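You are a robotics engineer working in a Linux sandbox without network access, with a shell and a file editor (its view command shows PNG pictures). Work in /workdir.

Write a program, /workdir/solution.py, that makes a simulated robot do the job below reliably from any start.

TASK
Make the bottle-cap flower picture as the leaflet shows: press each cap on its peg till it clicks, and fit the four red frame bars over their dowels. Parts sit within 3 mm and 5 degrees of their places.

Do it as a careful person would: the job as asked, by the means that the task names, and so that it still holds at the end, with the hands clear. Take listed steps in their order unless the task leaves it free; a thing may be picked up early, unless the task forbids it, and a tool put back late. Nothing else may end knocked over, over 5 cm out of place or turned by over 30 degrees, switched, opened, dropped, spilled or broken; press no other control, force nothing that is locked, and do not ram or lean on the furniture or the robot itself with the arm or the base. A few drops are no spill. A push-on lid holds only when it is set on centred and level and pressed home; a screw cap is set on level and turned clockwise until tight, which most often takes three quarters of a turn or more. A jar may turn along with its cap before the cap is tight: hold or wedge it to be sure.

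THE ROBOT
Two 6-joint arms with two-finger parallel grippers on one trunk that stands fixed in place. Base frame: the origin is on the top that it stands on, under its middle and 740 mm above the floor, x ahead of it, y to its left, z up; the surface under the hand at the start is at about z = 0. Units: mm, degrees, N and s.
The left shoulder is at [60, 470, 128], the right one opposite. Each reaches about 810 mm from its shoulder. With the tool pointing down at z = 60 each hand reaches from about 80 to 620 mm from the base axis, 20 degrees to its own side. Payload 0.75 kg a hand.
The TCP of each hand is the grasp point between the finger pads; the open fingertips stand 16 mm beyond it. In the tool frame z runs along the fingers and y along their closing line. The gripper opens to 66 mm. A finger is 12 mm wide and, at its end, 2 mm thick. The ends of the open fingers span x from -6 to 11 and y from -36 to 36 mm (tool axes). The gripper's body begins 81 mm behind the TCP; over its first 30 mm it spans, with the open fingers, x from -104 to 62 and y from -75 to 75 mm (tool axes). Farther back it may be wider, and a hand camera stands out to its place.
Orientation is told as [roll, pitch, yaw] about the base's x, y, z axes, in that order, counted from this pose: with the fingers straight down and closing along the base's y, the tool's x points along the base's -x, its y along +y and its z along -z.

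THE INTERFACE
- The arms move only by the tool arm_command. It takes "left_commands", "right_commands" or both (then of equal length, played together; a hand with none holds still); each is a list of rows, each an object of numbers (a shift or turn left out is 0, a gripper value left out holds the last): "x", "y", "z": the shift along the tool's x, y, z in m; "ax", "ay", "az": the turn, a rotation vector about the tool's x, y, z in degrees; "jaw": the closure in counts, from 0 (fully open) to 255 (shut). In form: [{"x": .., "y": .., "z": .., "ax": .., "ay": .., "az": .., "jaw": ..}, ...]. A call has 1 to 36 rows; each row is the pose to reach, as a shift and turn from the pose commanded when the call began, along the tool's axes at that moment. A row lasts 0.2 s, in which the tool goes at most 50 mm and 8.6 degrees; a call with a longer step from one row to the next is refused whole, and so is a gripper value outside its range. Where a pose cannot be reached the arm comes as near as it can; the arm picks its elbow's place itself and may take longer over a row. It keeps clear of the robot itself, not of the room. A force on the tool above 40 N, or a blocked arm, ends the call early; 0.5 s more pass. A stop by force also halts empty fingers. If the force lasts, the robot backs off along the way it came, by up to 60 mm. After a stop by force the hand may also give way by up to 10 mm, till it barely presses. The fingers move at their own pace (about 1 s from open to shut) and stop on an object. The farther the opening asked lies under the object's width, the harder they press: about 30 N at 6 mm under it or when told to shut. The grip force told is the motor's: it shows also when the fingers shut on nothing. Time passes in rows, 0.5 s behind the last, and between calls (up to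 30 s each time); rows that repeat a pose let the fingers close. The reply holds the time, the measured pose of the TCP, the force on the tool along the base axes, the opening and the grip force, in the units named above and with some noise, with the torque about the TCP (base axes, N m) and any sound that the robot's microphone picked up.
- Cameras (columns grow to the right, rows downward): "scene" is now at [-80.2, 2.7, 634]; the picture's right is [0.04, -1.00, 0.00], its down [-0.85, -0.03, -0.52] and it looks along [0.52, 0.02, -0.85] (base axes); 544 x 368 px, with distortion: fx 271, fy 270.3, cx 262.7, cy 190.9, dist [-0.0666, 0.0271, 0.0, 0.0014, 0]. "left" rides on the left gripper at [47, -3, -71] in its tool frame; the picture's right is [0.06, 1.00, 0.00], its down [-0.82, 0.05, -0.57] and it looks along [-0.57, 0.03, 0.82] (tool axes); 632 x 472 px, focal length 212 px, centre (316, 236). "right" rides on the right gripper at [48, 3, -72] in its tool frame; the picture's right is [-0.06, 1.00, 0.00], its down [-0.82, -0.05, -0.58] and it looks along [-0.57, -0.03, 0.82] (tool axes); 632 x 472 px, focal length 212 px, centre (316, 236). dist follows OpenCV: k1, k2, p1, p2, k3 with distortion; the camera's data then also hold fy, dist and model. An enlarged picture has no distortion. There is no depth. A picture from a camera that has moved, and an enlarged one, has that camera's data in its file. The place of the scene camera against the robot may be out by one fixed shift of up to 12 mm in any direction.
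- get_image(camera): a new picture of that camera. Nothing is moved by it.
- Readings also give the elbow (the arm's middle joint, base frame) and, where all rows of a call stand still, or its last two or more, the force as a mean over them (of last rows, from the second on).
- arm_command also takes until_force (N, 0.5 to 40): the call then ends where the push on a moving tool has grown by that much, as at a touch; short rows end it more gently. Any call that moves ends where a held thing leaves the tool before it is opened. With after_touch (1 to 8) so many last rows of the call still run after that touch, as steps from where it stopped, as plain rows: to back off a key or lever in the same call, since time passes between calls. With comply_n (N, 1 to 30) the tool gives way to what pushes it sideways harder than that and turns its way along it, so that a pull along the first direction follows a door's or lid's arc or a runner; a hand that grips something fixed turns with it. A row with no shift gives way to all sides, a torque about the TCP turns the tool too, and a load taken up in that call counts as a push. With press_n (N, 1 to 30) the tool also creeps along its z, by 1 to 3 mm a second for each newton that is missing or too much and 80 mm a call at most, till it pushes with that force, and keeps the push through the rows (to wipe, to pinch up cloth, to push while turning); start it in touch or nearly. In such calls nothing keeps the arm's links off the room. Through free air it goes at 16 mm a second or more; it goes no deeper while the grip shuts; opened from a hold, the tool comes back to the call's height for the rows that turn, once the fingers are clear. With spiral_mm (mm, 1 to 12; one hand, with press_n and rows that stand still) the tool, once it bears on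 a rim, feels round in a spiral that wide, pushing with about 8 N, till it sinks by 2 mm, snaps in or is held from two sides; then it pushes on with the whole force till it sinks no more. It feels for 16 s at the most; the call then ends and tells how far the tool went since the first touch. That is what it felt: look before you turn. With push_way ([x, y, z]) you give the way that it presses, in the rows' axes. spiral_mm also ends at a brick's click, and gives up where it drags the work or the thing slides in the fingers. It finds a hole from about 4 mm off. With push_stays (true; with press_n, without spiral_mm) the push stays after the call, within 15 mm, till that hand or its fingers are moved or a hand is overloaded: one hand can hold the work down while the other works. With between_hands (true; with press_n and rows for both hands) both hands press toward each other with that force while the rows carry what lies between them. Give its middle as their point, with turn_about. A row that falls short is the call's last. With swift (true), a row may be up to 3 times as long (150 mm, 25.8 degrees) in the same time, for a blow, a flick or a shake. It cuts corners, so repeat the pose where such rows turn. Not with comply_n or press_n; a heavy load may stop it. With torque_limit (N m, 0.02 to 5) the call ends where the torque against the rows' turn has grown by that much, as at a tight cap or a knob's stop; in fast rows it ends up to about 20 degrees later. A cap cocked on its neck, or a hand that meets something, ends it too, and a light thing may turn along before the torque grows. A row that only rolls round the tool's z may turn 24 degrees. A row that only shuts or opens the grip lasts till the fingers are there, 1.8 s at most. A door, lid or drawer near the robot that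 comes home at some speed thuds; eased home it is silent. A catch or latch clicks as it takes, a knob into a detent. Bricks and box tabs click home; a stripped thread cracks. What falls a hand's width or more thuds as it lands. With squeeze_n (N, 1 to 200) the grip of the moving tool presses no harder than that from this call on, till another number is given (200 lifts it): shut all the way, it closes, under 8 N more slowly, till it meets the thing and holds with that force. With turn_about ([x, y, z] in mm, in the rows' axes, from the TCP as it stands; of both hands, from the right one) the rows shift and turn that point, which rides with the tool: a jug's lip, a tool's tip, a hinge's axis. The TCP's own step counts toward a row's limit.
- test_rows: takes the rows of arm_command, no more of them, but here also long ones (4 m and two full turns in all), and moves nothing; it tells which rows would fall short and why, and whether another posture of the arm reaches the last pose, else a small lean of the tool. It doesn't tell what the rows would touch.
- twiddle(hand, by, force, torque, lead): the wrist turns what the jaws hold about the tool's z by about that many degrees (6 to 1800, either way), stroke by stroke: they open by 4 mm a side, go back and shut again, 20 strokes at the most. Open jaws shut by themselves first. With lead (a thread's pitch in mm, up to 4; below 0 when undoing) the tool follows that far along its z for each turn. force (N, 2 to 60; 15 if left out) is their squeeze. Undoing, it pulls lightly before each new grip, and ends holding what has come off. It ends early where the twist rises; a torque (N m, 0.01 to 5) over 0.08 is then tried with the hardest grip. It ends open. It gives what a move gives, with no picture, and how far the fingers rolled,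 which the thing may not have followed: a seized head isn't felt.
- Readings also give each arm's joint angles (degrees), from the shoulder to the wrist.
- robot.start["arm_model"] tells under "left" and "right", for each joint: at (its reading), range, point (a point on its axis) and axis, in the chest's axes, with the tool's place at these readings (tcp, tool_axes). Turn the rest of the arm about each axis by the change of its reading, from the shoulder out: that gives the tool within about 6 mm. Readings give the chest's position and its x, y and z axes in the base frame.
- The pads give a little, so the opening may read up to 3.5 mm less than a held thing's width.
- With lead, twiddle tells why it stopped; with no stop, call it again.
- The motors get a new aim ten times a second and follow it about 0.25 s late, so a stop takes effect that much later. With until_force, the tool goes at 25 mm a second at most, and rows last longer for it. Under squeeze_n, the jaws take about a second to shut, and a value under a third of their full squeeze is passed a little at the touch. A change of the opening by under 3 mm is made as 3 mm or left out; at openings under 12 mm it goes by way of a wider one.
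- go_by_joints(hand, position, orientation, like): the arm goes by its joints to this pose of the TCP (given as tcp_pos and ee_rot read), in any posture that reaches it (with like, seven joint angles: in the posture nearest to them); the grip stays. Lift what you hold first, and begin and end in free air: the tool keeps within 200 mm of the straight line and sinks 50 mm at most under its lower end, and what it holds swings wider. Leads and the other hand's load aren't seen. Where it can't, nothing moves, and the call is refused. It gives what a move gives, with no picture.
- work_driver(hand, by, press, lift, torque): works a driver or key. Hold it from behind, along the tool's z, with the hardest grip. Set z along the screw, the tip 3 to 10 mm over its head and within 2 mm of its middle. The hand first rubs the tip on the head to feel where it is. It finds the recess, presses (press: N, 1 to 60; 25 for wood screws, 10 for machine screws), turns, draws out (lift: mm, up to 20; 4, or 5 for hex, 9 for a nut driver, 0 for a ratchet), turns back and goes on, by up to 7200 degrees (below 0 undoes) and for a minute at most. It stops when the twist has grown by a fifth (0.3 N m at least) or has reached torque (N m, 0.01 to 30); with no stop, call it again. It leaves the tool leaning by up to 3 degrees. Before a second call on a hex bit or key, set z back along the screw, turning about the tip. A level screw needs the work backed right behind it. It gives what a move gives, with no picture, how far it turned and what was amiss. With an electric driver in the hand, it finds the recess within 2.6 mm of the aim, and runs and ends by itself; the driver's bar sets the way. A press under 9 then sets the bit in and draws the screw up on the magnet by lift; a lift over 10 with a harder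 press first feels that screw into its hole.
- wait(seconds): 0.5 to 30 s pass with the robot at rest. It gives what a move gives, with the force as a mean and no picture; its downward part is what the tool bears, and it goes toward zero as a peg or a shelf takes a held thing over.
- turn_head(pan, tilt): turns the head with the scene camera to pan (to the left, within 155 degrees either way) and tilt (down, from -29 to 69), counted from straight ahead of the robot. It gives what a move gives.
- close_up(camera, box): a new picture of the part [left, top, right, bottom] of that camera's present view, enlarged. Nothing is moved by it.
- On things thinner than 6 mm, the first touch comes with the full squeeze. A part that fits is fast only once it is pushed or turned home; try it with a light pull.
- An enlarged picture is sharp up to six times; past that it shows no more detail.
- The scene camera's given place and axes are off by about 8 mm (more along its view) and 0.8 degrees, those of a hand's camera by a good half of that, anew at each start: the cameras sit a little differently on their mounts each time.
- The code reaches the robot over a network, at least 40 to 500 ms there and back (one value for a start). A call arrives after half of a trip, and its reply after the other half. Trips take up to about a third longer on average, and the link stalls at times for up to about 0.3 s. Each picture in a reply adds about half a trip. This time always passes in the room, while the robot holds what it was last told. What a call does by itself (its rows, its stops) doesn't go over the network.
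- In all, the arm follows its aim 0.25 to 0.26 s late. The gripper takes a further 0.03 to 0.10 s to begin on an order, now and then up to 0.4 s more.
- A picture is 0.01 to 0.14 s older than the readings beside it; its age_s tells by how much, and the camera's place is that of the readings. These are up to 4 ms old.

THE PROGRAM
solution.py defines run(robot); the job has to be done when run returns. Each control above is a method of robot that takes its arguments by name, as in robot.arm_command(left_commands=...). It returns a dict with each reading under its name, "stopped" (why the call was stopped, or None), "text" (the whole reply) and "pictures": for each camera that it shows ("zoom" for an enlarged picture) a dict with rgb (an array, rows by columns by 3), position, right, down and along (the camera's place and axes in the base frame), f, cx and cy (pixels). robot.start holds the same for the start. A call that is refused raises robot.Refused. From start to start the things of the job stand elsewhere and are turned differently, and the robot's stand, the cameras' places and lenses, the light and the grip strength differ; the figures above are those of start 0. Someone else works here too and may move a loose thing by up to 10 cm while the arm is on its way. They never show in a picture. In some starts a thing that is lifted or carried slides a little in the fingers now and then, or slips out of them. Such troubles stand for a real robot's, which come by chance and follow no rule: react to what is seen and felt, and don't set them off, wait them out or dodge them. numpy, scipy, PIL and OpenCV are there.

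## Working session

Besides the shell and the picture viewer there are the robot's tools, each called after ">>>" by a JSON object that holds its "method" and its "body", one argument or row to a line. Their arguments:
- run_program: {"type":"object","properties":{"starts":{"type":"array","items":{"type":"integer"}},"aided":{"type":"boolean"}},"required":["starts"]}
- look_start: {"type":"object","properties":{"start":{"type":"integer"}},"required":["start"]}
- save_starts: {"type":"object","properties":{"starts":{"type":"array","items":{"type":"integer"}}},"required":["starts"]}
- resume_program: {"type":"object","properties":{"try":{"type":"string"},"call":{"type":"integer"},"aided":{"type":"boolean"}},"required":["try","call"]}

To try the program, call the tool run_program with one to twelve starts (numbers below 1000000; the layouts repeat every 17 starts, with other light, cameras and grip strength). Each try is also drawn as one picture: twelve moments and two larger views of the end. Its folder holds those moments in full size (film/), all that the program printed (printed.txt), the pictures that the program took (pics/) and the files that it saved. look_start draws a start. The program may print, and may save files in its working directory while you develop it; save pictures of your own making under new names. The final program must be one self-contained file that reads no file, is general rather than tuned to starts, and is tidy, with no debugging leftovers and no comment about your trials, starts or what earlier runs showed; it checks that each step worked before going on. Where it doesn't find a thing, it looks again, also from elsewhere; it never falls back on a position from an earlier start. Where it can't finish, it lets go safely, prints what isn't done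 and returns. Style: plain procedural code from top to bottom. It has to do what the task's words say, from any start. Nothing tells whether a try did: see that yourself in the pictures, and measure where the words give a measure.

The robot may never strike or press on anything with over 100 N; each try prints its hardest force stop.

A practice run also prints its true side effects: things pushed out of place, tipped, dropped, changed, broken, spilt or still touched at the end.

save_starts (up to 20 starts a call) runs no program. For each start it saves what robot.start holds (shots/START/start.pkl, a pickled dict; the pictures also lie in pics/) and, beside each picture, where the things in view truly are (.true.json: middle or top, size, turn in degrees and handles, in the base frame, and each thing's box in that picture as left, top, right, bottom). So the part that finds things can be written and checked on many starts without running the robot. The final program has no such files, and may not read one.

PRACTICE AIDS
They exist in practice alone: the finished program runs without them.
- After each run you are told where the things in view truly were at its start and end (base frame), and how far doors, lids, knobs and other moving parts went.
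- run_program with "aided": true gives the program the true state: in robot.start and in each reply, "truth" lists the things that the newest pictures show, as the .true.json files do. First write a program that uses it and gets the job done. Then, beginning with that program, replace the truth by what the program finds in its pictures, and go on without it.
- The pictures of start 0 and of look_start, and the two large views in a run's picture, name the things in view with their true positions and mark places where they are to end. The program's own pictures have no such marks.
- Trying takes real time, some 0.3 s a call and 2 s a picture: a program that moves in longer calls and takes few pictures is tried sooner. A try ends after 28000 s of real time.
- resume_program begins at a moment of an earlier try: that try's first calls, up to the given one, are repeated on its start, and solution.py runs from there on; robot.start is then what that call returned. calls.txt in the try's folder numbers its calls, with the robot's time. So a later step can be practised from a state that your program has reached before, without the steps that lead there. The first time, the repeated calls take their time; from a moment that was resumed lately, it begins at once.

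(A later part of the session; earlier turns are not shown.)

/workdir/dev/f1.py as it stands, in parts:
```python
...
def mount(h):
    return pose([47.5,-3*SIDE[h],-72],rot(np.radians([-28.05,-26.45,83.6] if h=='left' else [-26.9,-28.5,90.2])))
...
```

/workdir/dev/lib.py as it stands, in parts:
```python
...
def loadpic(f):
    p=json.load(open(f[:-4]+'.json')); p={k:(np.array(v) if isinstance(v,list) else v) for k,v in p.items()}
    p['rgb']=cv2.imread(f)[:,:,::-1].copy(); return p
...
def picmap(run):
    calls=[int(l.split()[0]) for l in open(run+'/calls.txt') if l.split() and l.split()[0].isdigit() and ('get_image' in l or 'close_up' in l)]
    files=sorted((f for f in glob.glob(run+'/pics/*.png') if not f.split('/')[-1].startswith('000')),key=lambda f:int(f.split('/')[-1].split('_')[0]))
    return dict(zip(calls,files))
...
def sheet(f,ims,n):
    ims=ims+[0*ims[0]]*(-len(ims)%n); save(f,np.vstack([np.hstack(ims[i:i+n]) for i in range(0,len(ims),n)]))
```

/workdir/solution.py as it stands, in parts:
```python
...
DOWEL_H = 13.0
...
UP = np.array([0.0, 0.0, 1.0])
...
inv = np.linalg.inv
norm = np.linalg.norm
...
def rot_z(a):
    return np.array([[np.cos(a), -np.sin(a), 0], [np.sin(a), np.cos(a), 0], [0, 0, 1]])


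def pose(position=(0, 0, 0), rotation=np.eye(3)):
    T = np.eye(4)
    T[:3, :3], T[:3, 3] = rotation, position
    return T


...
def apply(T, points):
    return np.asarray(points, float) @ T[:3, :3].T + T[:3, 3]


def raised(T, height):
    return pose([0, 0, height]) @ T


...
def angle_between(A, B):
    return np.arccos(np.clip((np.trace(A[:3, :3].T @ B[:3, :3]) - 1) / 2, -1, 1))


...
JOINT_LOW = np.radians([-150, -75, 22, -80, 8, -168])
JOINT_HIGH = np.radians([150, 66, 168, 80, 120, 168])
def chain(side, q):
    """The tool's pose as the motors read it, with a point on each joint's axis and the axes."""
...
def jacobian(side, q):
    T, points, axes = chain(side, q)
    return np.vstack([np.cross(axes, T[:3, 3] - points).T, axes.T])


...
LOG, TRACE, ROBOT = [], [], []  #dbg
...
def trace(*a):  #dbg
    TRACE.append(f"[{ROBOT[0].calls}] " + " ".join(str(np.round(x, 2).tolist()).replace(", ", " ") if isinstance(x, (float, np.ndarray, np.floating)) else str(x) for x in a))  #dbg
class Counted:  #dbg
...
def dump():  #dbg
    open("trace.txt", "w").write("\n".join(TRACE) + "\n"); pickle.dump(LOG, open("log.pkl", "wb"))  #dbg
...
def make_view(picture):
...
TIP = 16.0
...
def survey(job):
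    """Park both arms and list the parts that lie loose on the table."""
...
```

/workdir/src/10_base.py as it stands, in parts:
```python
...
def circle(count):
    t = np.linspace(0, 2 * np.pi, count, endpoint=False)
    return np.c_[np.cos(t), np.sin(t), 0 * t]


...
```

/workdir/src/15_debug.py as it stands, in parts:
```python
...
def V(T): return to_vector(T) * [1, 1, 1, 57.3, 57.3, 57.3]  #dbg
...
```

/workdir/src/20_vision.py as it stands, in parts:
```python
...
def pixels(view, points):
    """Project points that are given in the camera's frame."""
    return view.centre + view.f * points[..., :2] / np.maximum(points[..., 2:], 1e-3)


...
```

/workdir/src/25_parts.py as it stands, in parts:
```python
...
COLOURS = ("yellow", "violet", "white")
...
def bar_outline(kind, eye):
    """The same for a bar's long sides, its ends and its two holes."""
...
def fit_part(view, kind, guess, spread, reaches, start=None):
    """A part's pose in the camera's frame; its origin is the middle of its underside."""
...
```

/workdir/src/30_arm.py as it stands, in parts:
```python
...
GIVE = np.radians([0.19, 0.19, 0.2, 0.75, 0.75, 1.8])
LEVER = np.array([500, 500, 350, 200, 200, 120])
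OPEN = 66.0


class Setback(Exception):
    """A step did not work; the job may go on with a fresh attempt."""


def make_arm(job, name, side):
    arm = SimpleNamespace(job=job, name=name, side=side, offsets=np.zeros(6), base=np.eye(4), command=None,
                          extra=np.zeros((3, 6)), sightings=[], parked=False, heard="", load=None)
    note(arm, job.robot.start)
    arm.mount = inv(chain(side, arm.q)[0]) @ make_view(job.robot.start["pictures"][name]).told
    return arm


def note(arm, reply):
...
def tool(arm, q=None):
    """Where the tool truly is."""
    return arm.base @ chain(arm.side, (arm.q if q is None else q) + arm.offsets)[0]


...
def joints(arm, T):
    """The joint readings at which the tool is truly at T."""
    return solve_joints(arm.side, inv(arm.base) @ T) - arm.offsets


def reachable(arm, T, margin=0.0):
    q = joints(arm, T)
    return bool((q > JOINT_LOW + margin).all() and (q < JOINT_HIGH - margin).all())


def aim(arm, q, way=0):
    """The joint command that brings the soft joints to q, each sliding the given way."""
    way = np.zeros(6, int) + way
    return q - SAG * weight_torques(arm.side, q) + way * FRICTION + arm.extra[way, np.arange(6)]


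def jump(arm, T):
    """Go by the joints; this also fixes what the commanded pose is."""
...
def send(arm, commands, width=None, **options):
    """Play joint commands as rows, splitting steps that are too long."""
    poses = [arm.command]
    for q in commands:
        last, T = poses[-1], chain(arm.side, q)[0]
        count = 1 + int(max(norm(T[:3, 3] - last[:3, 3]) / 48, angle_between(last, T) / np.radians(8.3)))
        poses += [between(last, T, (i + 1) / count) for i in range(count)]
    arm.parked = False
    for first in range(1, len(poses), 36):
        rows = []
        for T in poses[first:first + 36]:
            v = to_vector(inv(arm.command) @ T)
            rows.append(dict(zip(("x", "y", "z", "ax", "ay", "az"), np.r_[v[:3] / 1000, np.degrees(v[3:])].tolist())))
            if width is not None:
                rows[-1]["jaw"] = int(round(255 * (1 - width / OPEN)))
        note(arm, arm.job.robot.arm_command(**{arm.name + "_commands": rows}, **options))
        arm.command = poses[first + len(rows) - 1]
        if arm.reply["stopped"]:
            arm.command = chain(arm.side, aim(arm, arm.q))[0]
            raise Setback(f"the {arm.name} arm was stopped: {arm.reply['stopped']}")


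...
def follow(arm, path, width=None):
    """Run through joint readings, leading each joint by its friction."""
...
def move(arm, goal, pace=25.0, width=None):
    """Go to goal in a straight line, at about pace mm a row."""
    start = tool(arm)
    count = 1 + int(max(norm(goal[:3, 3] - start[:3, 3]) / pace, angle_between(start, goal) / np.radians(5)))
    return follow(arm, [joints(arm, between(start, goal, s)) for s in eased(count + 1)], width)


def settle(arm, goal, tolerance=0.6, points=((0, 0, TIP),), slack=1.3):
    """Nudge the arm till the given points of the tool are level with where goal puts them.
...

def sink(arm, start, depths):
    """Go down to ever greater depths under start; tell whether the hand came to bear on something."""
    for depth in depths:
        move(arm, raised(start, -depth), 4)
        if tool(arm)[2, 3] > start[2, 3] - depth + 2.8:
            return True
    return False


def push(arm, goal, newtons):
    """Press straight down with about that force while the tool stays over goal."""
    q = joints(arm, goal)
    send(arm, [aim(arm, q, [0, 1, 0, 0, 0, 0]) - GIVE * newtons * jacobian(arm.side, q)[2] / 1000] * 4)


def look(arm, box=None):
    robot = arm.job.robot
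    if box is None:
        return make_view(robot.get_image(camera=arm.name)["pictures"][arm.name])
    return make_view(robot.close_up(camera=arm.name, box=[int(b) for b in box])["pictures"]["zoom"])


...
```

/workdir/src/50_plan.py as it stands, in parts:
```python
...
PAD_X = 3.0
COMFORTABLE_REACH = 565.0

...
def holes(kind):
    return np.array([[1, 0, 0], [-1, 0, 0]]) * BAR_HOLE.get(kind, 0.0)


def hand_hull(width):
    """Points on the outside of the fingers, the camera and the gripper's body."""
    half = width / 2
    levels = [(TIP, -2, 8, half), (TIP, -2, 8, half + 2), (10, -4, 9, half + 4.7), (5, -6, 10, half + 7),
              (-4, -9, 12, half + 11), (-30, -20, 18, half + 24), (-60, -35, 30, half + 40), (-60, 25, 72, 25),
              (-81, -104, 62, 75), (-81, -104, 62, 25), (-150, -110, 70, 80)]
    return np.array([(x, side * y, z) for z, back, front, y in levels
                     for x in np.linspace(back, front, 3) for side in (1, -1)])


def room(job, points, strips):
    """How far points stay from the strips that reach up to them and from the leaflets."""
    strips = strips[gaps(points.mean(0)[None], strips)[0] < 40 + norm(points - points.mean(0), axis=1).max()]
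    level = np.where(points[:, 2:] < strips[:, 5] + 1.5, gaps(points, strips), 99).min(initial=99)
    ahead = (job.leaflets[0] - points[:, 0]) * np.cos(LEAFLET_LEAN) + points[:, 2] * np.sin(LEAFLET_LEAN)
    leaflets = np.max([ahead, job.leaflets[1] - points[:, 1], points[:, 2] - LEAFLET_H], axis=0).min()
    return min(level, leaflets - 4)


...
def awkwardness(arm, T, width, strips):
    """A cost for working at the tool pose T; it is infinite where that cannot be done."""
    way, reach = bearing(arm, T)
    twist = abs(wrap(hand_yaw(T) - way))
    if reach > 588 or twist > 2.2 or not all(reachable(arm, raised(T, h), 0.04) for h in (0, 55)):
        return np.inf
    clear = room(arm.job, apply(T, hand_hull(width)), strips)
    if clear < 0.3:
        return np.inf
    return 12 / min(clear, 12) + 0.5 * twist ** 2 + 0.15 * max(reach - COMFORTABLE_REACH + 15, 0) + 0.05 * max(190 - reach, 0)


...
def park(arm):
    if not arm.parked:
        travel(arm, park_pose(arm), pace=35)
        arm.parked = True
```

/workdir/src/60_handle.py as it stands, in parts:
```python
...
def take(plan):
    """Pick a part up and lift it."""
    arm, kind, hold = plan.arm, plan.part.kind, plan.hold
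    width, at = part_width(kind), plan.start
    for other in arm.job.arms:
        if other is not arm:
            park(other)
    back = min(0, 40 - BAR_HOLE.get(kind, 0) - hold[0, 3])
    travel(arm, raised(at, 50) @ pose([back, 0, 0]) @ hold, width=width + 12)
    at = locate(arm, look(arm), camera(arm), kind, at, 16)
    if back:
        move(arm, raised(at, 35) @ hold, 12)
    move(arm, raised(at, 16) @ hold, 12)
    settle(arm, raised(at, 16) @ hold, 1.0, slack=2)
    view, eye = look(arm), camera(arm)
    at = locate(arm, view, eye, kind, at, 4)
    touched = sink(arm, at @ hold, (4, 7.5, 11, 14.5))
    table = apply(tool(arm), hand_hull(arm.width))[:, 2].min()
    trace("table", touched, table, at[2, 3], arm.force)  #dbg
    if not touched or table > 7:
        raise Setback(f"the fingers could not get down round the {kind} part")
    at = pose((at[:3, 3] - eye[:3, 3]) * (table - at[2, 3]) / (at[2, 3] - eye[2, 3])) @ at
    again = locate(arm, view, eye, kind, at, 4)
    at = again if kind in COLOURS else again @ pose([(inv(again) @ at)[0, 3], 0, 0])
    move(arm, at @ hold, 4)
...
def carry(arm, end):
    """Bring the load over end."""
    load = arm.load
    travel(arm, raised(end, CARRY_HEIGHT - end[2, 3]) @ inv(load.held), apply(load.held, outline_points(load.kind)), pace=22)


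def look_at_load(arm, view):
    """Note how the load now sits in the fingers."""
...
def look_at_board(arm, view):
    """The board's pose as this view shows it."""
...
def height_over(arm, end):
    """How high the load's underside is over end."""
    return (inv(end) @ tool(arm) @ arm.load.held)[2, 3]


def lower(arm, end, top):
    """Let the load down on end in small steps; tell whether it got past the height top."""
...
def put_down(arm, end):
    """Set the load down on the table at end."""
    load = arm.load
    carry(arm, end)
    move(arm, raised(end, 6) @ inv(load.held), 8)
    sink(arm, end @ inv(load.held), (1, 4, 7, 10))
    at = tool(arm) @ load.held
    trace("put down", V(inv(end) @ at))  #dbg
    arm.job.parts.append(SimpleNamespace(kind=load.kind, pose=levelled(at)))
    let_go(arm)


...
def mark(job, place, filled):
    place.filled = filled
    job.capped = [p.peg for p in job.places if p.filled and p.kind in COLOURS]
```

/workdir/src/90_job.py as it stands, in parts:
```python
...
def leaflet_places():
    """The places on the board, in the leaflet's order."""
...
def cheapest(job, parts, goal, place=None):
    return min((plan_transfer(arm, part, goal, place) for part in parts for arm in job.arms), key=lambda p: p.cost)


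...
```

```bash
cd /workdir && python3 - <<'E'
p='src/30_arm.py'; s=open(p).read()
a=s.index('def sink('); b=s.index('def push(')
s=s[:a]+'''def sink(arm, start):
    """Go to start and on downward in gentle steps; tell whether the hand came to bear on something."""
    move(arm, start, 4)
    step, free = np.clip(7 * GIVE @ jacobian(arm.side, arm.q)[2] ** 2 / 1000, 1.2, 3.5), arm.force[2]
    for depth in np.arange(step, 12 + step, step):
        follow(arm, [joints(arm, raised(start, -depth))] * 2)
        if arm.force[2] > free + 6 or tool(arm)[2, 3] > start[2, 3] - depth + 2.8:
            return True
    return False


'''+s[b:]
s=s.replace('''def reachable(arm, T, margin=0.0):
    q = joints(arm, T)
    return bool((q > JOINT_LOW + margin).all() and (q < JOINT_HIGH - margin).all())
''','''def reachable(arm, T, margin=0.0):
    """Whether the joints get there, and the robot lets the hand come that near to its own body."""
    q = joints(arm, T)
    if (q < JOINT_LOW + margin).any() or (q > JOINT_HIGH - margin).any():
        return False
    hull = apply(chain(arm.side, q)[0], OPEN_HAND)[:, None]
    return not ((norm(hull[..., :2] - KEEP_OUT[:, :2], axis=2) < KEEP_OUT[:, 2]) & (hull[..., 2] < KEEP_OUT[:, 3])).any()
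''')
s=s.replace('''class Setback(Exception):''','''def hand_hull(width):
    """Points on the outside of the fingers, the camera and the gripper's body."""
    half = width / 2
    levels = [(TIP, -2, 8, half), (TIP, -2, 8, half + 2), (10, -4, 9, half + 4.7), (5, -6, 10, half + 7),
              (-4, -9, 12, half + 11), (-30, -20, 18, half + 24), (-60, -35, 30, half + 40), (-60, 25, 72, 25),
              (-81, -104, 62, 75), (-81, -104, 62, 25), (-150, -110, 70, 80)]
    return np.array([(x, side * y, z) for z, back, front, y in levels
                     for x in np.linspace(back, front, 3) for side in (1, -1)])


OPEN_HAND = hand_hull(OPEN)


class Setback(Exception):''')
s=s.replace('''OPEN = 66.0
''','''OPEN = 66.0
KEEP_OUT = np.array([(0, 0, 58, 84)] + [(60, y, r, h) for y in (470, -470) for r, h in ((120, 72), (85, 137))])
''')
s=s.replace('''        if arm.reply["stopped"]:
            arm.command = chain(arm.side, aim(arm, arm.q))[0]
            raise Setback(f"the {arm.name} arm was stopped: {arm.reply['stopped']}")
''','''        if arm.reply["stopped"] or "out of reach" in arm.reply["text"]:
            arm.command = chain(arm.side, aim(arm, arm.q))[0]
            raise Setback(f"the {arm.name} arm fell short: {arm.reply['stopped'] or 'out of reach'}")
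''')
s=s.replace('sightings=[], parked=False','sightings=[], tried=[], parked=False')
open(p,'w').write(s)
p='src/50_plan.py'; s=open(p).read()
a=s.index('def hand_hull('); b=s.index('def room(')
s=s[:a]+s[b:]
s=s.replace('''    return 12 / min(clear, 12) + 0.5 * twist ** 2 + 0.15 * max(reach - COMFORTABLE_REACH + 15, 0) + 0.05 * max(190 - reach, 0)
''','''    failures = sum(norm(T[:3, 3] - P[:3, 3]) < 15 and angle_between(T, P) < 0.3 for P in arm.tried)
    stretch = 0.15 * max(reach - COMFORTABLE_REACH, 0) + 0.05 * max(190 - reach, 0)
    return 12 / min(clear, 12) + 0.5 * twist ** 2 + stretch + 3 * failures
''').replace('COMFORTABLE_REACH = 565.0','COMFORTABLE_REACH = 550.0')
open(p,'w').write(s)
p='src/60_handle.py'; s=open(p).read()
s=s.replace('touched = sink(arm, at @ hold, (4, 7.5, 11, 14.5))','touched = sink(arm, raised(at, 1.5) @ hold)')
s=s.replace('''    move(arm, raised(end, 6) @ inv(load.held), 8)
    sink(arm, end @ inv(load.held), (1, 4, 7, 10))
''','''    sink(arm, raised(end, 5) @ inv(load.held))
''')
s=s.replace('''    for other in arm.job.arms:
        if other is not arm:
            park(other)
''','''    arm.tried += [plan.start @ hold, plan.end @ hold]
    for other in arm.job.arms:
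        if other is not arm:
            park(other)
''')
open(p,'w').write(s)
E
cat > dev/mk_resume.py <<'E'
"""mk_resume.py RUN CALL MAIN: solution.py = src + restore(robot) -> job as at that PLAN call + MAIN"""
import sys,pickle,re,base64,glob
run,call,main=sys.argv[1],int(sys.argv[2]),sys.argv[3]
L=[l for l in pickle.load(open(f'/workdir/runs/{run}/log.pkl','rb')) if l[0]=='calib']
T=open(f'/workdir/runs/{run}/trace.txt').read()
filled=[]; 
for b in re.split(r'(?=\[\d+\] PLAN)',T)[1:]:
    m=re.match(r'\[(\d+)\] PLAN (\w+) (\w+)',b)
    if int(m.group(1))<call and ('snap' in b or ' bar ' in b) and 'SETBACK' not in b: filled.append((m.group(2),m.group(3)))
src=''.join(open(f).read() for f in sorted(glob.glob('/workdir/src/[0-9]*.py')))
src+=f'''

import base64
def restore(robot):
    robot = Counted(robot)
    L = pickle.loads(base64.b64decode({base64.b64encode(pickle.dumps(L))!r}))
    job = SimpleNamespace(robot=robot, capped=[], leaflets=None, places=leaflet_places(), parts=[], clutter=np.zeros((0, 2)))
    pictures = {{n: robot.get_image(camera=n)["pictures"][n] for n in ("left", "right", "scene")}}
    robot.start = dict(robot.start, pictures=pictures)
    job.arms = [make_arm(job, "left", 1), make_arm(job, "right", -1)]
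    job.overview = make_view(pictures["scene"])
    for arm, l in zip(job.arms, L):
        arm.sightings, arm.seen_mount, arm.offsets, arm.base, arm.mount, job.board, job.eye = l[2:]
        jump(arm, tool(arm))
    LOG.extend(L)
    for kind, peg in {filled!r}:
        mark(job, next(p for p in job.places if not p.filled and p.kind == kind and str(p.peg) == peg), True)
    job.leaflets = job.board[:2, 3] + [208, -212]
    survey(job)
    return job
def run(robot):
    try: test(restore(robot))
    finally: dump()
'''+open(main).read()
open('/workdir/solution.py','w').write(src)
E
cat > dev/t_spiral.py <<'E'
def test(job):
    place = next(p for p in job.places if not p.filled)
    plan = cheapest(job, [p for p in job.parts if p.kind == place.kind], job.board @ place.seat, place)
    arm, end = plan.arm, plan.end
    take(plan); load = arm.load
    seat, top = inv(job.board) @ end, DOWEL_H
    carry(arm, end)
    for off in ([1.5, 0, 0], [0, 1.5, 0], [-1.2, -1.2, 0], [0, 0, 0.012], [1, -1, -0.008], [0, 2.5, 0]):
        move(arm, raised(end, top + 6) @ inv(load.held), 5)
        settle(arm, raised(end, top + 5) @ inv(load.held), 1.5, slack=2.5)
        view = look(arm); look_at_load(arm, view)
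        end = look_at_board(arm, view) @ seat
        goal = end @ pose([off[0], off[1], 0], rot_z(off[2]))
        settle(arm, raised(goal, top + 3) @ inv(load.held), 0.6, apply(load.held, holes(load.kind)))
        before = apply(inv(end) @ tool(arm) @ load.held, holes(load.kind))
        down = (tool(arm)[:3, :3].T @ -UP).tolist()
        r = job.robot.arm_command(**{arm.name + "_commands": [{}] * 2}, press_n=8, spiral_mm=4, push_way=down)
        t0 = arm.reply["t"]; note(arm, r)
        print(off, before.round(1).tolist(), "->", apply(inv(end) @ tool(arm) @ load.held, holes(load.kind)).round(1).tolist(), arm.force, round(r["t"] - t0),
              r["stopped"], [l[:150] for l in r["text"].splitlines() if not l.startswith(("t:", "left_", "right_", "chest", "head", "left joints", "right joints"))])
        arm.command = chain(arm.side, aim(arm, arm.q))[0]
        move(arm, raised(tool(arm), top + 10 - height_over(arm, end)), 3)
        jump(arm, tool(arm))
E
python3 dev/mk_resume.py 014_start15 601 dev/t_spiral.py
```

```text
(no output)
```

>>> {"method": "resume_program", "body": {
  "try": "014_start15",
  "call": 601
}}

```text
start 15: the program ran to its end; ended at 1090 s after 107 calls; force stops 0; side effects: pic long1 is still touched; picture: runs/017_start15/film.png
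truly, at the start (base frame, mm): long frame bar middle [370.0, 243.0, 7.0], turned -1.0 degrees; long frame bar middle [336.0, -158.0, 7.0], turned 3.0 degrees; short frame bar middle [376.0, 330.0, 7.0], turned -10.0 degrees; short frame bar middle [409.0, -229.0, 7.0], turned 1.0 degrees; yellow bottle cap middle [187.0, -359.0, 7.0], turned -20.0 degrees; yellow bottle cap middle [511.0, 346.0, 7.0], turned -85.0 degrees; violet bottle cap middle [546.0, -263.0, 7.0], turned 59.0 degrees; violet bottle cap middle [423.0, 416.0, 7.0], turned -174.0 degrees; violet bottle cap middle [239.0, 333.0, 7.0], turned -156.0 degrees; violet bottle cap middle [178.0, 18.0, 7.0], turned -177.0 degrees; violet bottle cap middle [510.0, -76.0, 7.0], turned -148.0 degrees; white bottle cap middle [322.0, -293.0, 7.0], turned -26.0 degrees; white bottle cap middle [618.0, -217.0, 7.0], turned 145.0 degrees; white bottle cap middle [336.0, 495.0, 7.0], turned 43.0 degrees; white bottle cap middle [487.0, 457.0, 7.0], turned 133.0 degrees; white bottle cap middle [271.0, 499.0, 7.0], turned 130.0 degrees
truly, at the end (base frame, mm): long frame bar middle [446.0, 41.0, 44.0], turned -88.0 degrees; long frame bar middle [336.0, -158.0, 7.0], turned 3.0 degrees; short frame bar middle [376.0, 330.0, 7.0], turned -10.0 degrees; short frame bar middle [409.0, -229.0, 7.0], turned 1.0 degrees; yellow bottle cap middle [376.0, -12.0, 22.0], turned 25.0 degrees; yellow bottle cap middle [369.0, 114.0, 22.0], turned -43.0 degrees; violet bottle cap middle [302.0, -74.0, 22.0], turned 120.0 degrees; violet bottle cap middle [388.0, 81.0, 22.0], turned 121.0 degrees; violet bottle cap middle [407.0, 121.0, 22.0], turned -141.0 degrees; violet bottle cap middle [344.0, 86.0, 22.0], turned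 -93.0 degrees; violet bottle cap middle [374.0, 152.0, 22.0], turned -130.0 degrees; white bottle cap middle [414.0, -18.0, 22.0], turned -32.0 degrees; white bottle cap middle [301.0, 46.0, 22.0], turned 162.0 degrees; white bottle cap middle [383.0, -49.0, 22.0], turned -7.0 degrees; white bottle cap middle [343.0, -29.0, 22.0], turned 114.0 degrees; white bottle cap middle [349.0, 15.0, 22.0], turned 67.0 degrees
[1.5, 0, 0] [[112.1, 1.2, 16.2], [-107.9, 1.2, 15.5]] -> [[116.3, 3.2, 17.5], [-103.5, 7.7, 7.8]] [ 1.3 -0.9 12.4] 18 None ['the left tool went since the first touch: [0.9, 0.0, -1.6]']
[0, 1.5, 0] [[111.0, 1.9, 17.4], [-109.0, 1.6, 16.9]] -> [[109.5, 0.2, 1.6], [-110.5, -0.2, -3.8]] [-0.6  0.5  2.2] 11 stopped in row 2 (left hand): it sank and bears again, or is held from two sides; the commanded pose is now the measured one ['the left tool went since the first touch: [-4.8, 4.2, -14.4]', 'stopped in row 2 (left hand): it sank and bears again, or is held from two sides; the commanded pose is now the measured one']
[-1.2, -1.2, 0] [[109.8, -1.5, 16.7], [-110.2, -1.1, 16.9]] -> [[110.0, 0.7, -1.2], [-110.0, 0.5, -1.5]] [ 6.3 -5.3  5.7] 5 stopped in row 2 (left hand): it sank and bears again, or is held from two sides; the commanded pose is now the measured one ['the left tool went since the first touch: [-0.4, -0.2, -8.3]', 'stopped in row 2 (left hand): it sank and bears again, or is held from two sides; the commanded pose is now the measured one']
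[0, 0, 0.012] [[109.4, 1.3, 15.2], [-110.6, -1.4, 15.7]] -> [[109.4, 1.6, 3.4], [-110.4, -2.1, -3.6]] [-0.6  1.7  1.5] 10 stopped in row 2 (left hand): it sank and bears again, or is held from two sides; the commanded pose is now the measured one ['the left tool went since the first touch: [-3.3, 4.2, -13.7]', 'stopped in row 2 (left hand): it sank and bears again, or is held from two sides; the commanded pose is now the measured one']
[1, -1, -0.008] [[111.0, -1.6, 15.7], [-109.0, 0.3, 15.5]] -> [[110.0, -2.0, 9.2], [-109.9, -4.3, 2.7]] [ 2.6 -2.9  1.6] 10 stopped in row 2 (left hand): it sank and bears again, or is held from two sides; the commanded pose is now the measured one ['the left tool went since the first touch: [-4.4, 3.7, -6.6]', 'stopped in row 2 (left hand): it sank and bears again, or is held from two sides; the commanded pose is now the measured one']
[0, 2.5, 0] [[110.3, 0.6, 16.5], [-109.7, 2.0, 17.1]] -> [[106.7, -0.6, 4.4], [-113.2, -1.7, -3.7]] [-0.3 -0.4  1.3] 12 stopped in row 2 (left hand): it sank and bears again, or is held from two sides; the commanded pose is now the measured one ['the left tool went since the first touch: [-4.4, 4.1, -7.6]', 'stopped in row 2 (left hand): it sank and bears again, or is held from two sides; the commanded pose is now the measured one']
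```

```bash
cd /workdir && cat > dev/t_wig.py <<'E'
def wiggle(arm, goal, depth, radius):
    share = np.linspace(0, 1, 33)[1:]
    path = [joints(arm, raised(goal, -depth * min(1, 0.4 + s))) for s in share]
    wrist = np.linalg.pinv(jacobian(arm.side, arm.q)[[0, 1, 5], 3:])[:, :2]
    rounds = (radius * np.minimum(0.3 + share, 1) * np.minimum(8 * (1 - share), 1))[:, None] * np.c_[np.cos(22 * share), np.sin(22 * share)]
    follow(arm, [q + np.r_[0, 0, 0, wrist @ shift] for q, shift in zip(path, rounds)])

def test(job):
    place = next(p for p in job.places if not p.filled)
    plan = cheapest(job, [p for p in job.parts if p.kind == place.kind], job.board @ place.seat, place)
    arm, end = plan.arm, plan.end
    take(plan); load = arm.load
    seat, top = inv(job.board) @ end, DOWEL_H
    carry(arm, end)
    for off in ([0, 0, 0], [1.5, 0, 0], [0, 1.5, 0], [-1.2, -1.2, 0], [0, 0, 0.012], [1, -1, -0.008], [0, -2, 0], [-1.5, 0, 0], [0, 0, 0], [0,0,0]):
        move(arm, raised(end, top + 6) @ inv(load.held), 5)
        settle(arm, raised(end, top + 5) @ inv(load.held), 1.5, slack=2.5)
        B = job.board; H = load.held
        view = look(arm); look_at_load(arm, view)
        end = look_at_board(arm, view) @ seat
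        goal = end @ pose([off[0], off[1], 0], rot_z(off[2]))
        settle(arm, raised(goal, top + 2) @ inv(load.held), 0.6, apply(load.held, holes(load.kind)))
        H2 = lambda: apply(inv(end) @ tool(arm) @ load.held, holes(load.kind)).round(1).tolist()
        before = H2()
        wiggle(arm, raised(goal, top) @ inv(load.held), 3.5, 2.5)
        mid, f = H2(), arm.force
        ok = lower(arm, end, top - 2)
        print(off, "board", V(inv(B) @ job.board)[[0, 1, 5]].round(1), "held", V(inv(H) @ load.held)[[0, 2, 4]].round(1), before, "->", mid, f[2], ok, H2())
E
python3 dev/mk_resume.py 014_start15 601 dev/t_wig.py
```

```text
(no output)
```

>>> {"method": "resume_program", "body": {
  "try": "014_start15",
  "call": 601
}}

```text
start 15: the program crashed; ended at 931 s after 32 calls; force stops 0; side effects: none; picture: runs/018_start15/film.png
truly, at the start (base frame, mm): long frame bar middle [370.0, 243.0, 7.0], turned -1.0 degrees; long frame bar middle [336.0, -158.0, 7.0], turned 3.0 degrees; short frame bar middle [376.0, 330.0, 7.0], turned -10.0 degrees; short frame bar middle [409.0, -229.0, 7.0], turned 1.0 degrees; yellow bottle cap middle [187.0, -359.0, 7.0], turned -20.0 degrees; yellow bottle cap middle [511.0, 346.0, 7.0], turned -85.0 degrees; violet bottle cap middle [546.0, -263.0, 7.0], turned 59.0 degrees; violet bottle cap middle [423.0, 416.0, 7.0], turned -174.0 degrees; violet bottle cap middle [239.0, 333.0, 7.0], turned -156.0 degrees; violet bottle cap middle [178.0, 18.0, 7.0], turned -177.0 degrees; violet bottle cap middle [510.0, -76.0, 7.0], turned -148.0 degrees; white bottle cap middle [322.0, -293.0, 7.0], turned -26.0 degrees; white bottle cap middle [618.0, -217.0, 7.0], turned 145.0 degrees; white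 bottle cap middle [336.0, 495.0, 7.0], turned 43.0 degrees; white bottle cap middle [487.0, 457.0, 7.0], turned 133.0 degrees; white bottle cap middle [271.0, 499.0, 7.0], turned 130.0 degrees
truly, at the end (base frame, mm): long frame bar middle [370.0, 241.0, 7.0], turned 0.0 degrees; long frame bar middle [336.0, -158.0, 7.0], turned 3.0 degrees; short frame bar middle [376.0, 330.0, 7.0], turned -10.0 degrees; short frame bar middle [409.0, -229.0, 7.0], turned 1.0 degrees; yellow bottle cap middle [378.0, -16.0, 22.0], turned 24.0 degrees; yellow bottle cap middle [373.0, 109.0, 22.0], turned -44.0 degrees; violet bottle cap middle [302.0, -77.0, 22.0], turned 118.0 degrees; violet bottle cap middle [391.0, 76.0, 22.0], turned 120.0 degrees; violet bottle cap middle [411.0, 116.0, 22.0], turned -142.0 degrees; violet bottle cap middle [347.0, 82.0, 22.0], turned -94.0 degrees; violet bottle cap middle [378.0, 147.0, 22.0], turned -131.0 degrees; white bottle cap middle [415.0, -23.0, 22.0], turned -34.0 degrees; white bottle cap middle [303.0, 43.0, 22.0], turned 160.0 degrees; white bottle cap middle [383.0, -54.0, 22.0], turned -8.0 degrees; white bottle cap middle [344.0, -33.0, 22.0], turned 112.0 degrees; white bottle cap middle [351.0, 11.0, 22.0], turned 66.0 degrees
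Traceback (most recent call last):
  File "solution.py", line 1290, in run
    try: test(restore(robot))
         ~~~~^^^^^^^^^^^^^^^^
  File "solution.py", line 1303, in test
    take(plan); load = arm.load
    ~~~~^^^^^^
  File "solution.py", line 1047, in take
    move(arm, raised(at, CARRY_HEIGHT) @ inv(held), 10)
    ~~~~^^^^^^^^^^^^^^^^^^^^^^^^^^^^^^^^^^^^^^^^^^^^^^^
  File "solution.py", line 633, in move
    return follow(arm, [joints(arm, between(start, goal, s)) for s in eased(count + 1)], width)
  File "solution.py", line 621, in follow
    send(arm, commands + commands[-1:], width)
    ~~~~^^^^^^^^^^^^^^^^^^^^^^^^^^^^^^^^^^^^^^
  File "solution.py", line 605, in send
    raise Setback(f"the {arm.name} arm fell short: {arm.reply['stopped'] or 'out of reach'}")
<run_path>.Setback: the left arm fell short: stopped in row 6 (left hand): the held thing left the tool; the commanded pose is now the measured one
```

```bash
cd /workdir && cat runs/018_start15/trace.txt | cut -c1-140; cat runs/017_start15/trace.txt | head -7 | cut -c1-140; tail -12 runs/018_start15/calls.txt
```

```text
[12] locate long [1.0 1.0 0.98] [-1.74 -0.64 -0.6 0.0 0.09 -0.09]
[17] locate long [1.0 1.0 1.0] [-1.91 -0.08 0.54 -0.0 -0.13 0.07]
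[20] table True -0.3 -0.06 [-3.2 1.1 9.6]
[20] locate long [1.0 1.0 1.0] [-0.49 0.0 0.21 -0.0 -0.09 -0.01]
[29] take long left miss 0.41 [-0.09 -0.14 0.29 -0.0 0.01 -0.13]
[31] width 17.1
[12] locate long [1.0 0.58 0.94] [-1.68 -0.42 -0.28 0.0 0.09 -0.02]
[17] locate long [1.0 0.58 1.0] [-1.28 -0.16 0.17 0.0 -0.05 -0.05]
[20] table True -0.63 -0.11 [-2.9 3.3 15.3]
[20] locate long [1.0 0.58 1.0] [-0.36 -0.03 0.46 0.0 -0.06 0.0]
[27] take long left miss 0.39 [-0.35 -0.04 0.5 -0.01 0.02 -0.07]
[29] width 17.1
[35] load [0.81 0.0 1.0] [0.04 0.19 -0.51 -0.02 -0.07 -0.03]
622 916.0 s arm_command
623 917.4 s arm_command
624 918.7 s arm_command
625 920.1 s arm_command
626 921.5 s arm_command
627 922.8 s arm_command
628 924.2 s arm_command
629 925.6 s arm_command
630 927.0 s arm_command
631 927.7 s arm_command
632 928.9 s arm_command
633 931.0 s arm_command
```

>>> {"method": "resume_program", "body": {
  "try": "014_start15",
  "call": 601
}}

```text
start 15: the program ran to its end; ended at 1143 s after 154 calls; force stops 0; side effects: pic long1 is still touched; picture: runs/019_start15/film.png
truly, at the start (base frame, mm): long frame bar middle [370.0, 243.0, 7.0], turned -1.0 degrees; long frame bar middle [336.0, -158.0, 7.0], turned 3.0 degrees; short frame bar middle [376.0, 330.0, 7.0], turned -10.0 degrees; short frame bar middle [409.0, -229.0, 7.0], turned 1.0 degrees; yellow bottle cap middle [187.0, -359.0, 7.0], turned -20.0 degrees; yellow bottle cap middle [511.0, 346.0, 7.0], turned -85.0 degrees; violet bottle cap middle [546.0, -263.0, 7.0], turned 59.0 degrees; violet bottle cap middle [423.0, 416.0, 7.0], turned -174.0 degrees; violet bottle cap middle [239.0, 333.0, 7.0], turned -156.0 degrees; violet bottle cap middle [178.0, 18.0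, 7.0], turned -177.0 degrees; violet bottle cap middle [510.0, -76.0, 7.0], turned -148.0 degrees; white bottle cap middle [322.0, -293.0, 7.0], turned -26.0 degrees; white bottle cap middle [618.0, -217.0, 7.0], turned 145.0 degrees; white bottle cap middle [336.0, 495.0, 7.0], turned 43.0 degrees; white bottle cap middle [487.0, 457.0, 7.0], turned 133.0 degrees; white bottle cap middle [271.0, 499.0, 7.0], turned 130.0 degrees
truly, at the end (base frame, mm): long frame bar middle [447.0, 38.0, 23.0], turned -90.0 degrees; long frame bar middle [336.0, -158.0, 7.0], turned 3.0 degrees; short frame bar middle [376.0, 330.0, 7.0], turned -10.0 degrees; short frame bar middle [409.0, -229.0, 7.0], turned 1.0 degrees; yellow bottle cap middle [376.0, -15.0, 22.0], turned 24.0 degrees; yellow bottle cap middle [371.0, 111.0, 22.0], turned -44.0 degrees; violet bottle cap middle [300.0, -75.0, 22.0], turned 119.0 degrees; violet bottle cap middle [389.0, 78.0, 22.0], turned 120.0 degrees; violet bottle cap middle [408.0, 118.0, 22.0], turned -142.0 degrees; violet bottle cap middle [345.0, 84.0, 22.0], turned -94.0 degrees; violet bottle cap middle [376.0, 149.0, 22.0], turned -131.0 degrees; white bottle cap middle [413.0, -21.0, 22.0], turned -33.0 degrees; white bottle cap middle [301.0, 45.0, 22.0], turned 161.0 degrees; white bottle cap middle [381.0, -52.0, 22.0], turned -8.0 degrees; white bottle cap middle [342.0, -32.0, 22.0], turned 113.0 degrees; white bottle cap middle [349.0, 12.0, 22.0], turned 66.0 degrees
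[0, 0, 0] board [-0.  -0.2  0. ] held [-0.2 -0.9 -0.3] [[110.2, -0.3, 14.6], [-109.8, -0.3, 14.3]] -> [[108.8, -1.1, 3.9], [-111.2, -1.3, 6.3]] 1.2 True [[108.5, -0.9, -0.1], [-111.5, -0.8, 0.7]]
[1.5, 0, 0] board [-0.9  0.   0. ] held [ 0.2 -0.1 -0.5] [[111.2, -0.5, 14.1], [-108.8, -0.2, 14.4]] -> [[111.9, 0.1, 15.4], [-108.1, -0.0, 14.1]] -0.4 False [[112.0, -0.2, 14.6], [-108.0, -0.6, 12.9]]
[0, 1.5, 0] board [ 0.2 -0.2  0. ] held [ 0.2  0.  -0.5] [[109.8, 1.0, 13.9], [-110.2, 0.6, 14.4]] -> [[109.4, 1.3, 13.8], [-110.6, 1.2, 13.5]] 0.3 False [[109.7, 1.7, 13.7], [-110.3, 1.2, 12.6]]
[-1.2, -1.2, 0] board [-0.3  0.3 -0.1] held [ 0.1  0.1 -0.3] [[108.4, -1.1, 14.0], [-111.6, -1.1, 14.3]] -> [[106.0, -1.4, 3.8], [-114.0, -2.9, 6.5]] -0.1 True [[108.6, 0.5, -0.4], [-111.4, -0.1, 0.3]]
[0, 0, 0.012] board [-0.4  0.7  0.1] held [ 0.1  0.1 -0.4] [[109.4, 0.8, 14.5], [-110.5, -1.7, 15.4]] -> [[108.3, 1.0, 3.2], [-111.7, -2.0, 4.5]] -0.8 True [[108.8, -0.3, -0.5], [-111.2, -0.3, 0.0]]
[1, -1, -0.008] board [-0.1  0.   0.2] held [ 0.2  0.1 -0.5] [[110.6, -1.9, 16.3], [-109.4, -0.3, 15.9]] -> [[108.3, -1.6, 1.2], [-111.7, -1.2, 4.3]] 1.8 True [[109.6, -0.1, 0.0], [-110.4, -0.1, 0.4]]
[0, -2, 0] board [-0.4 -0.1 -0.1] held [ 0.1  0.1 -0.3] [[109.8, -2.3, 14.9], [-110.2, -2.6, 15.3]] -> [[106.4, -0.8, 2.1], [-113.6, -2.6, 4.4]] 0.2 True [[108.7, 0.2, -0.3], [-111.3, -0.3, 0.1]]
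[-1.5, 0, 0] board [-0.3  0.5  0.1] held [ 0.1  0.  -0.5] [[108.4, -0.2, 15.0], [-111.6, 0.1, 15.1]] -> [[106.9, -0.5, 3.0], [-113.1, -1.1, 5.0]] -1.1 True [[109.0, 0.6, 0.0], [-111.0, 0.3, 0.4]]
[0, 0, 0] board [ 0.1  0.4 -0. ] held [ 0.2  0.  -0.4] [[109.7, -0.2, 15.4], [-110.3, 0.3, 15.3]] -> [[109.1, -1.5, 2.4], [-110.9, -0.9, 5.0]] -1.3 True [[109.3, -0.3, 0.1], [-110.7, -0.4, 0.4]]
[0, 0, 0] board [-0.7 -0.1  0.1] held [ 0.1  0.  -0.3] [[109.9, -0.3, 15.1], [-110.1, -0.5, 14.4]] -> [[110.5, 1.6, 8.7], [-109.5, 1.1, 8.5]] 0.3 True [[109.7, 0.6, 0.8], [-110.3, 0.1, 0.5]]
```

```bash
cd /workdir && cat > dev/c8.py <<'E'
exec(open('/workdir/dev/lib.py').read())
ims=[]
for a in sys.argv[1:]:
    r,n=a.split(':'); run='runs/'+r; PM=picmap(run); L=pickle.load(open(run+'/log.pkl','rb'))
    l=next(l for l in L if l[0]=='load' and l[1]==int(n)); _,c,kind,mount,held=l[:5]
    view=make_view(loadpic(PM[c]))
    fit=fit_part(view,kind,inv(mount)@held,[0.5, 1, 0.5, 0.005, 0.05, 0.03],(4,2,1)); print(fit.shares,V(inv(held)@mount@fit.X))
    im=cv2.resize(np.clip(view.image,0,255).astype(np.uint8),None,fx=2,fy=2)
    for e in fit.found:
        for u in e.uv: cv2.circle(im,(int(u[0]*2+.5),int(u[1]*2+.5)),1,(0,255,0),-1)
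    for p,_,_ in bar_outline(kind,inv(inv(mount)@held)[:3,3]):
        for u in pixels(view,apply(inv(mount)@held,p)): 
            if abs(u).max()<2000: cv2.circle(im,(int(u[0]*2+.5),int(u[1]*2+.5)),0,(0,0,255),-1)
    ims.append(im[:760,380:900])
sheet('v/a.png',ims,2)
E
python3 dev/c8.py 014_start6:581 014_start6:643; grep -A9 "^\[562\] PLAN" runs/014_start6/trace.txt | cut -c1-130
```

```text
[0.455 1.    0.   ] [ 0.033  0.536 -0.296 -0.045 -0.198 -0.229]
[0.614 1.    0.   ] [ 0.038  0.227 -1.208 -0.019 -0.674 -0.061]
[562] PLAN long None 5.08 5.08
[562]  direct right [345.27 -229.57 0.0 0.0 0.0 7.88] [-2.65 0.0 20.77 0.0 160.01 0.0] [469.76 -16.36 15.0 0.0 0.0 89.8]
[564] locate long [1.0 1.0 0.71] [-1.59 0.56 0.13 -0.0 0.07 -0.13]
[569] locate long [1.0 1.0 0.88] [-1.62 0.26 0.37 -0.0 -0.05 0.07]
[571] table True 0.43 0.5 [-7.6 -3.4 18.8]
[571] locate long [1.0 1.0 0.88] [-0.28 0.01 0.08 -0.0 -0.05 -0.01]
[575] take long right miss 0.55 [-0.53 -0.13 -0.21 -0.17 0.02 -0.02]
[577] width 16.8
[581] load [0.45 1.0 0.0] [0.03 0.54 -0.3 -0.05 -0.2 -0.23]
[581] board 0.52 188 [-0.08 0.99 0.6 0.03 0.08 0.06]
```

View /workdir/v/a.png

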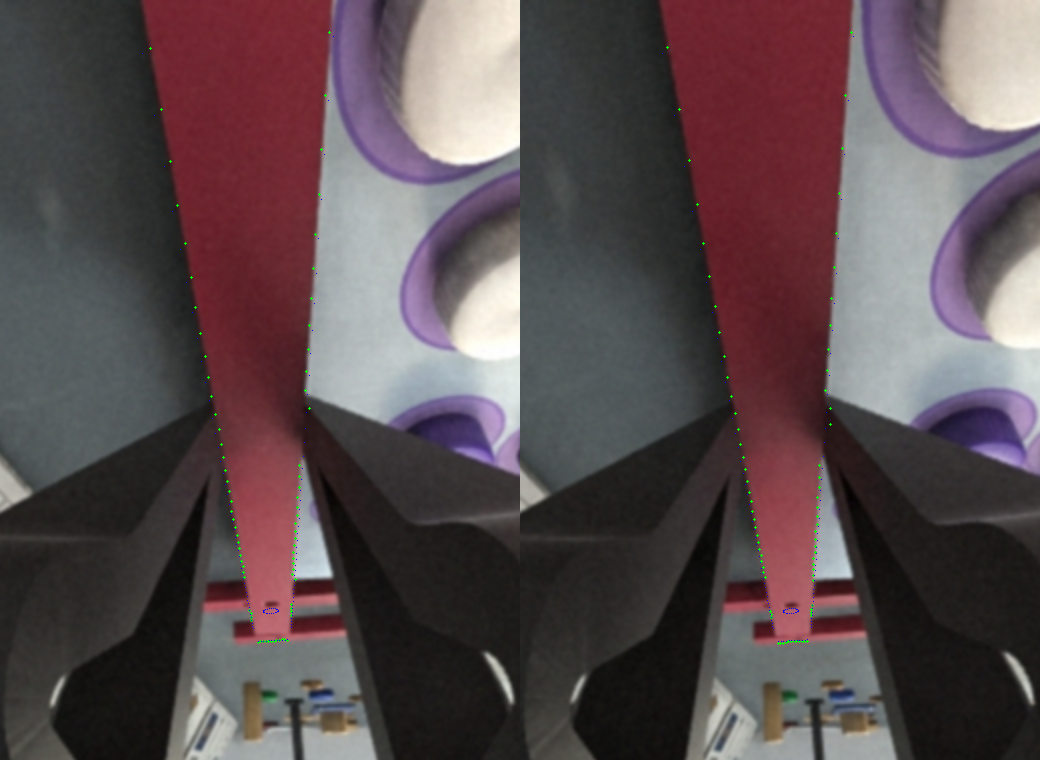

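```bash
cd /workdir && cat > dev/c9.py <<'E'
exec(open('/workdir/dev/lib.py').read())
import re
R={'yellow':[],'violet':[],'white':[],'long':[],'short':[]}
for run in sorted(glob.glob('runs/014_*')):
    PM=picmap(run); L=pickle.load(open(run+'/log.pkl','rb')); T=open(run+'/trace.txt').read()
    for b in re.split(r'(?=\[\d+\] PLAN)',T):
        m=re.search(r'\[(\d+)\] load',b)
        if not m: continue
        _,c,kind,mount,held=next(l for l in L if l[0]=='load' and l[1]==int(m.group(1)))[:5]
        view=make_view(loadpic(PM[c]))
        cap=kind in COLOURS
        fit=fit_part(view,kind,inv(mount)@held,[0.4,1,3,.002,.002,1e-4] if cap else [0.4,1,3,.005,.05,.03],(6,3,2) if cap else (6,3,1.5,1))
        d=V(inv(held)@mount@fit.X); h=re.findall(r'(?:press \d+ \[\S+ \S+ |bar )([-\d.]+)',b)
        R[kind].append(d)
        if abs(d[2])>1.3 or abs(d[0])>1 or fit.share<0.4 or abs(d[4])>.7: print(run[9:],c,kind,fit.shares.round(2),d.round(1),h[-1:],b.count('settled'))
for k,v in R.items(): print(k,len(v),np.median(v,0).round(2),np.std(v,0).round(2))
E
python3 dev/c9.py
```

```text
start10 252 violet [0.38] [-0.   0.  -0.1  0.  -0.  -0. ] ['0.44'] 1
start11 333 white [0.58] [ 0.1 -0.  -1.6 -0.   0.  -0. ] ['0.6'] 1
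start11 703 long [0.82 1.   0.71] [ 0.3 -0.2 -1.4  0.1 -0.3  0. ] ['0.87'] 1
start12 264 violet [0.71] [-0.1 -0.1 -2.1  0.  -0.   0. ] ['2.76'] 4
start12 706 short [0.9 1.  1. ] [ 0.1 -0.2 -2.   0.  -0.3  0.3] ['0.02'] 1
start13 430 white [0.61] [-0.2 -0.4 -2.2  0.  -0.   0. ] ['0.06'] 1
start14 238 violet [0.24] [ 0.   0.2 -0.5  0.  -0.   0. ] ['0.74'] 1
start14 300 white [0.61] [ 0.2 -0.1 -1.7  0.   0.   0. ] ['0.71'] 1
start15 153 violet [0.97] [-0.1  0.  -2.2  0.  -0.  -0. ] ['1.93'] 1
start15 314 violet [0.35] [ 0.1  0.3 -1.1  0.   0.  -0. ] ['0.67'] 1
start15 619 long [0.77 1.   1.  ] [-0.2  0.3 -1.8 -0.  -0.9 -0.1] ['-0.31'] 6
start15 791 short [0.88 1.   1.  ] [ 0.4 -0.  -1.3  0.1 -0.4 -0.4] ['-0.65'] 1
start6 344 white [0.61] [ 0.   0.4 -1.5 -0.   0.  -0. ] ['0.03'] 1
start6 581 long [0.76 1.   0.  ] [ 0.1  0.1 -3.4 -0.  -1.3 -0.1] ['1.69'] 6
start6 684 long [0.98 1.   1.  ] [ 0.2  0.2 -1.4 -0.  -0.2 -0.1] ['0.19'] 4
start8 600 long [0.74 1.   0.96] [ 0.  -0.1 -2.  -0.  -0.3  0. ] ['0.6'] 4
yellow 20 [ 0.04  0.01 -0.24  0.    0.    0.  ] [0.2  0.18 0.38 0.   0.   0.  ]
violet 64 [ 0.01  0.04 -0.03  0.   -0.    0.  ] [0.17 0.16 0.54 0.   0.   0.  ]
white 60 [-0.04  0.01  0.1   0.   -0.    0.  ] [0.15 0.16 0.6  0.   0.   0.  ]
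long 22 [ 0.11 -0.04 -0.79 -0.01 -0.23  0.01] [0.12 0.18 0.7  0.03 0.33 0.1 ]
short 22 [ 0.18 -0.02 -0.38 -0.   -0.22  0.  ] [0.16 0.16 0.49 0.04 0.16 0.14]
```

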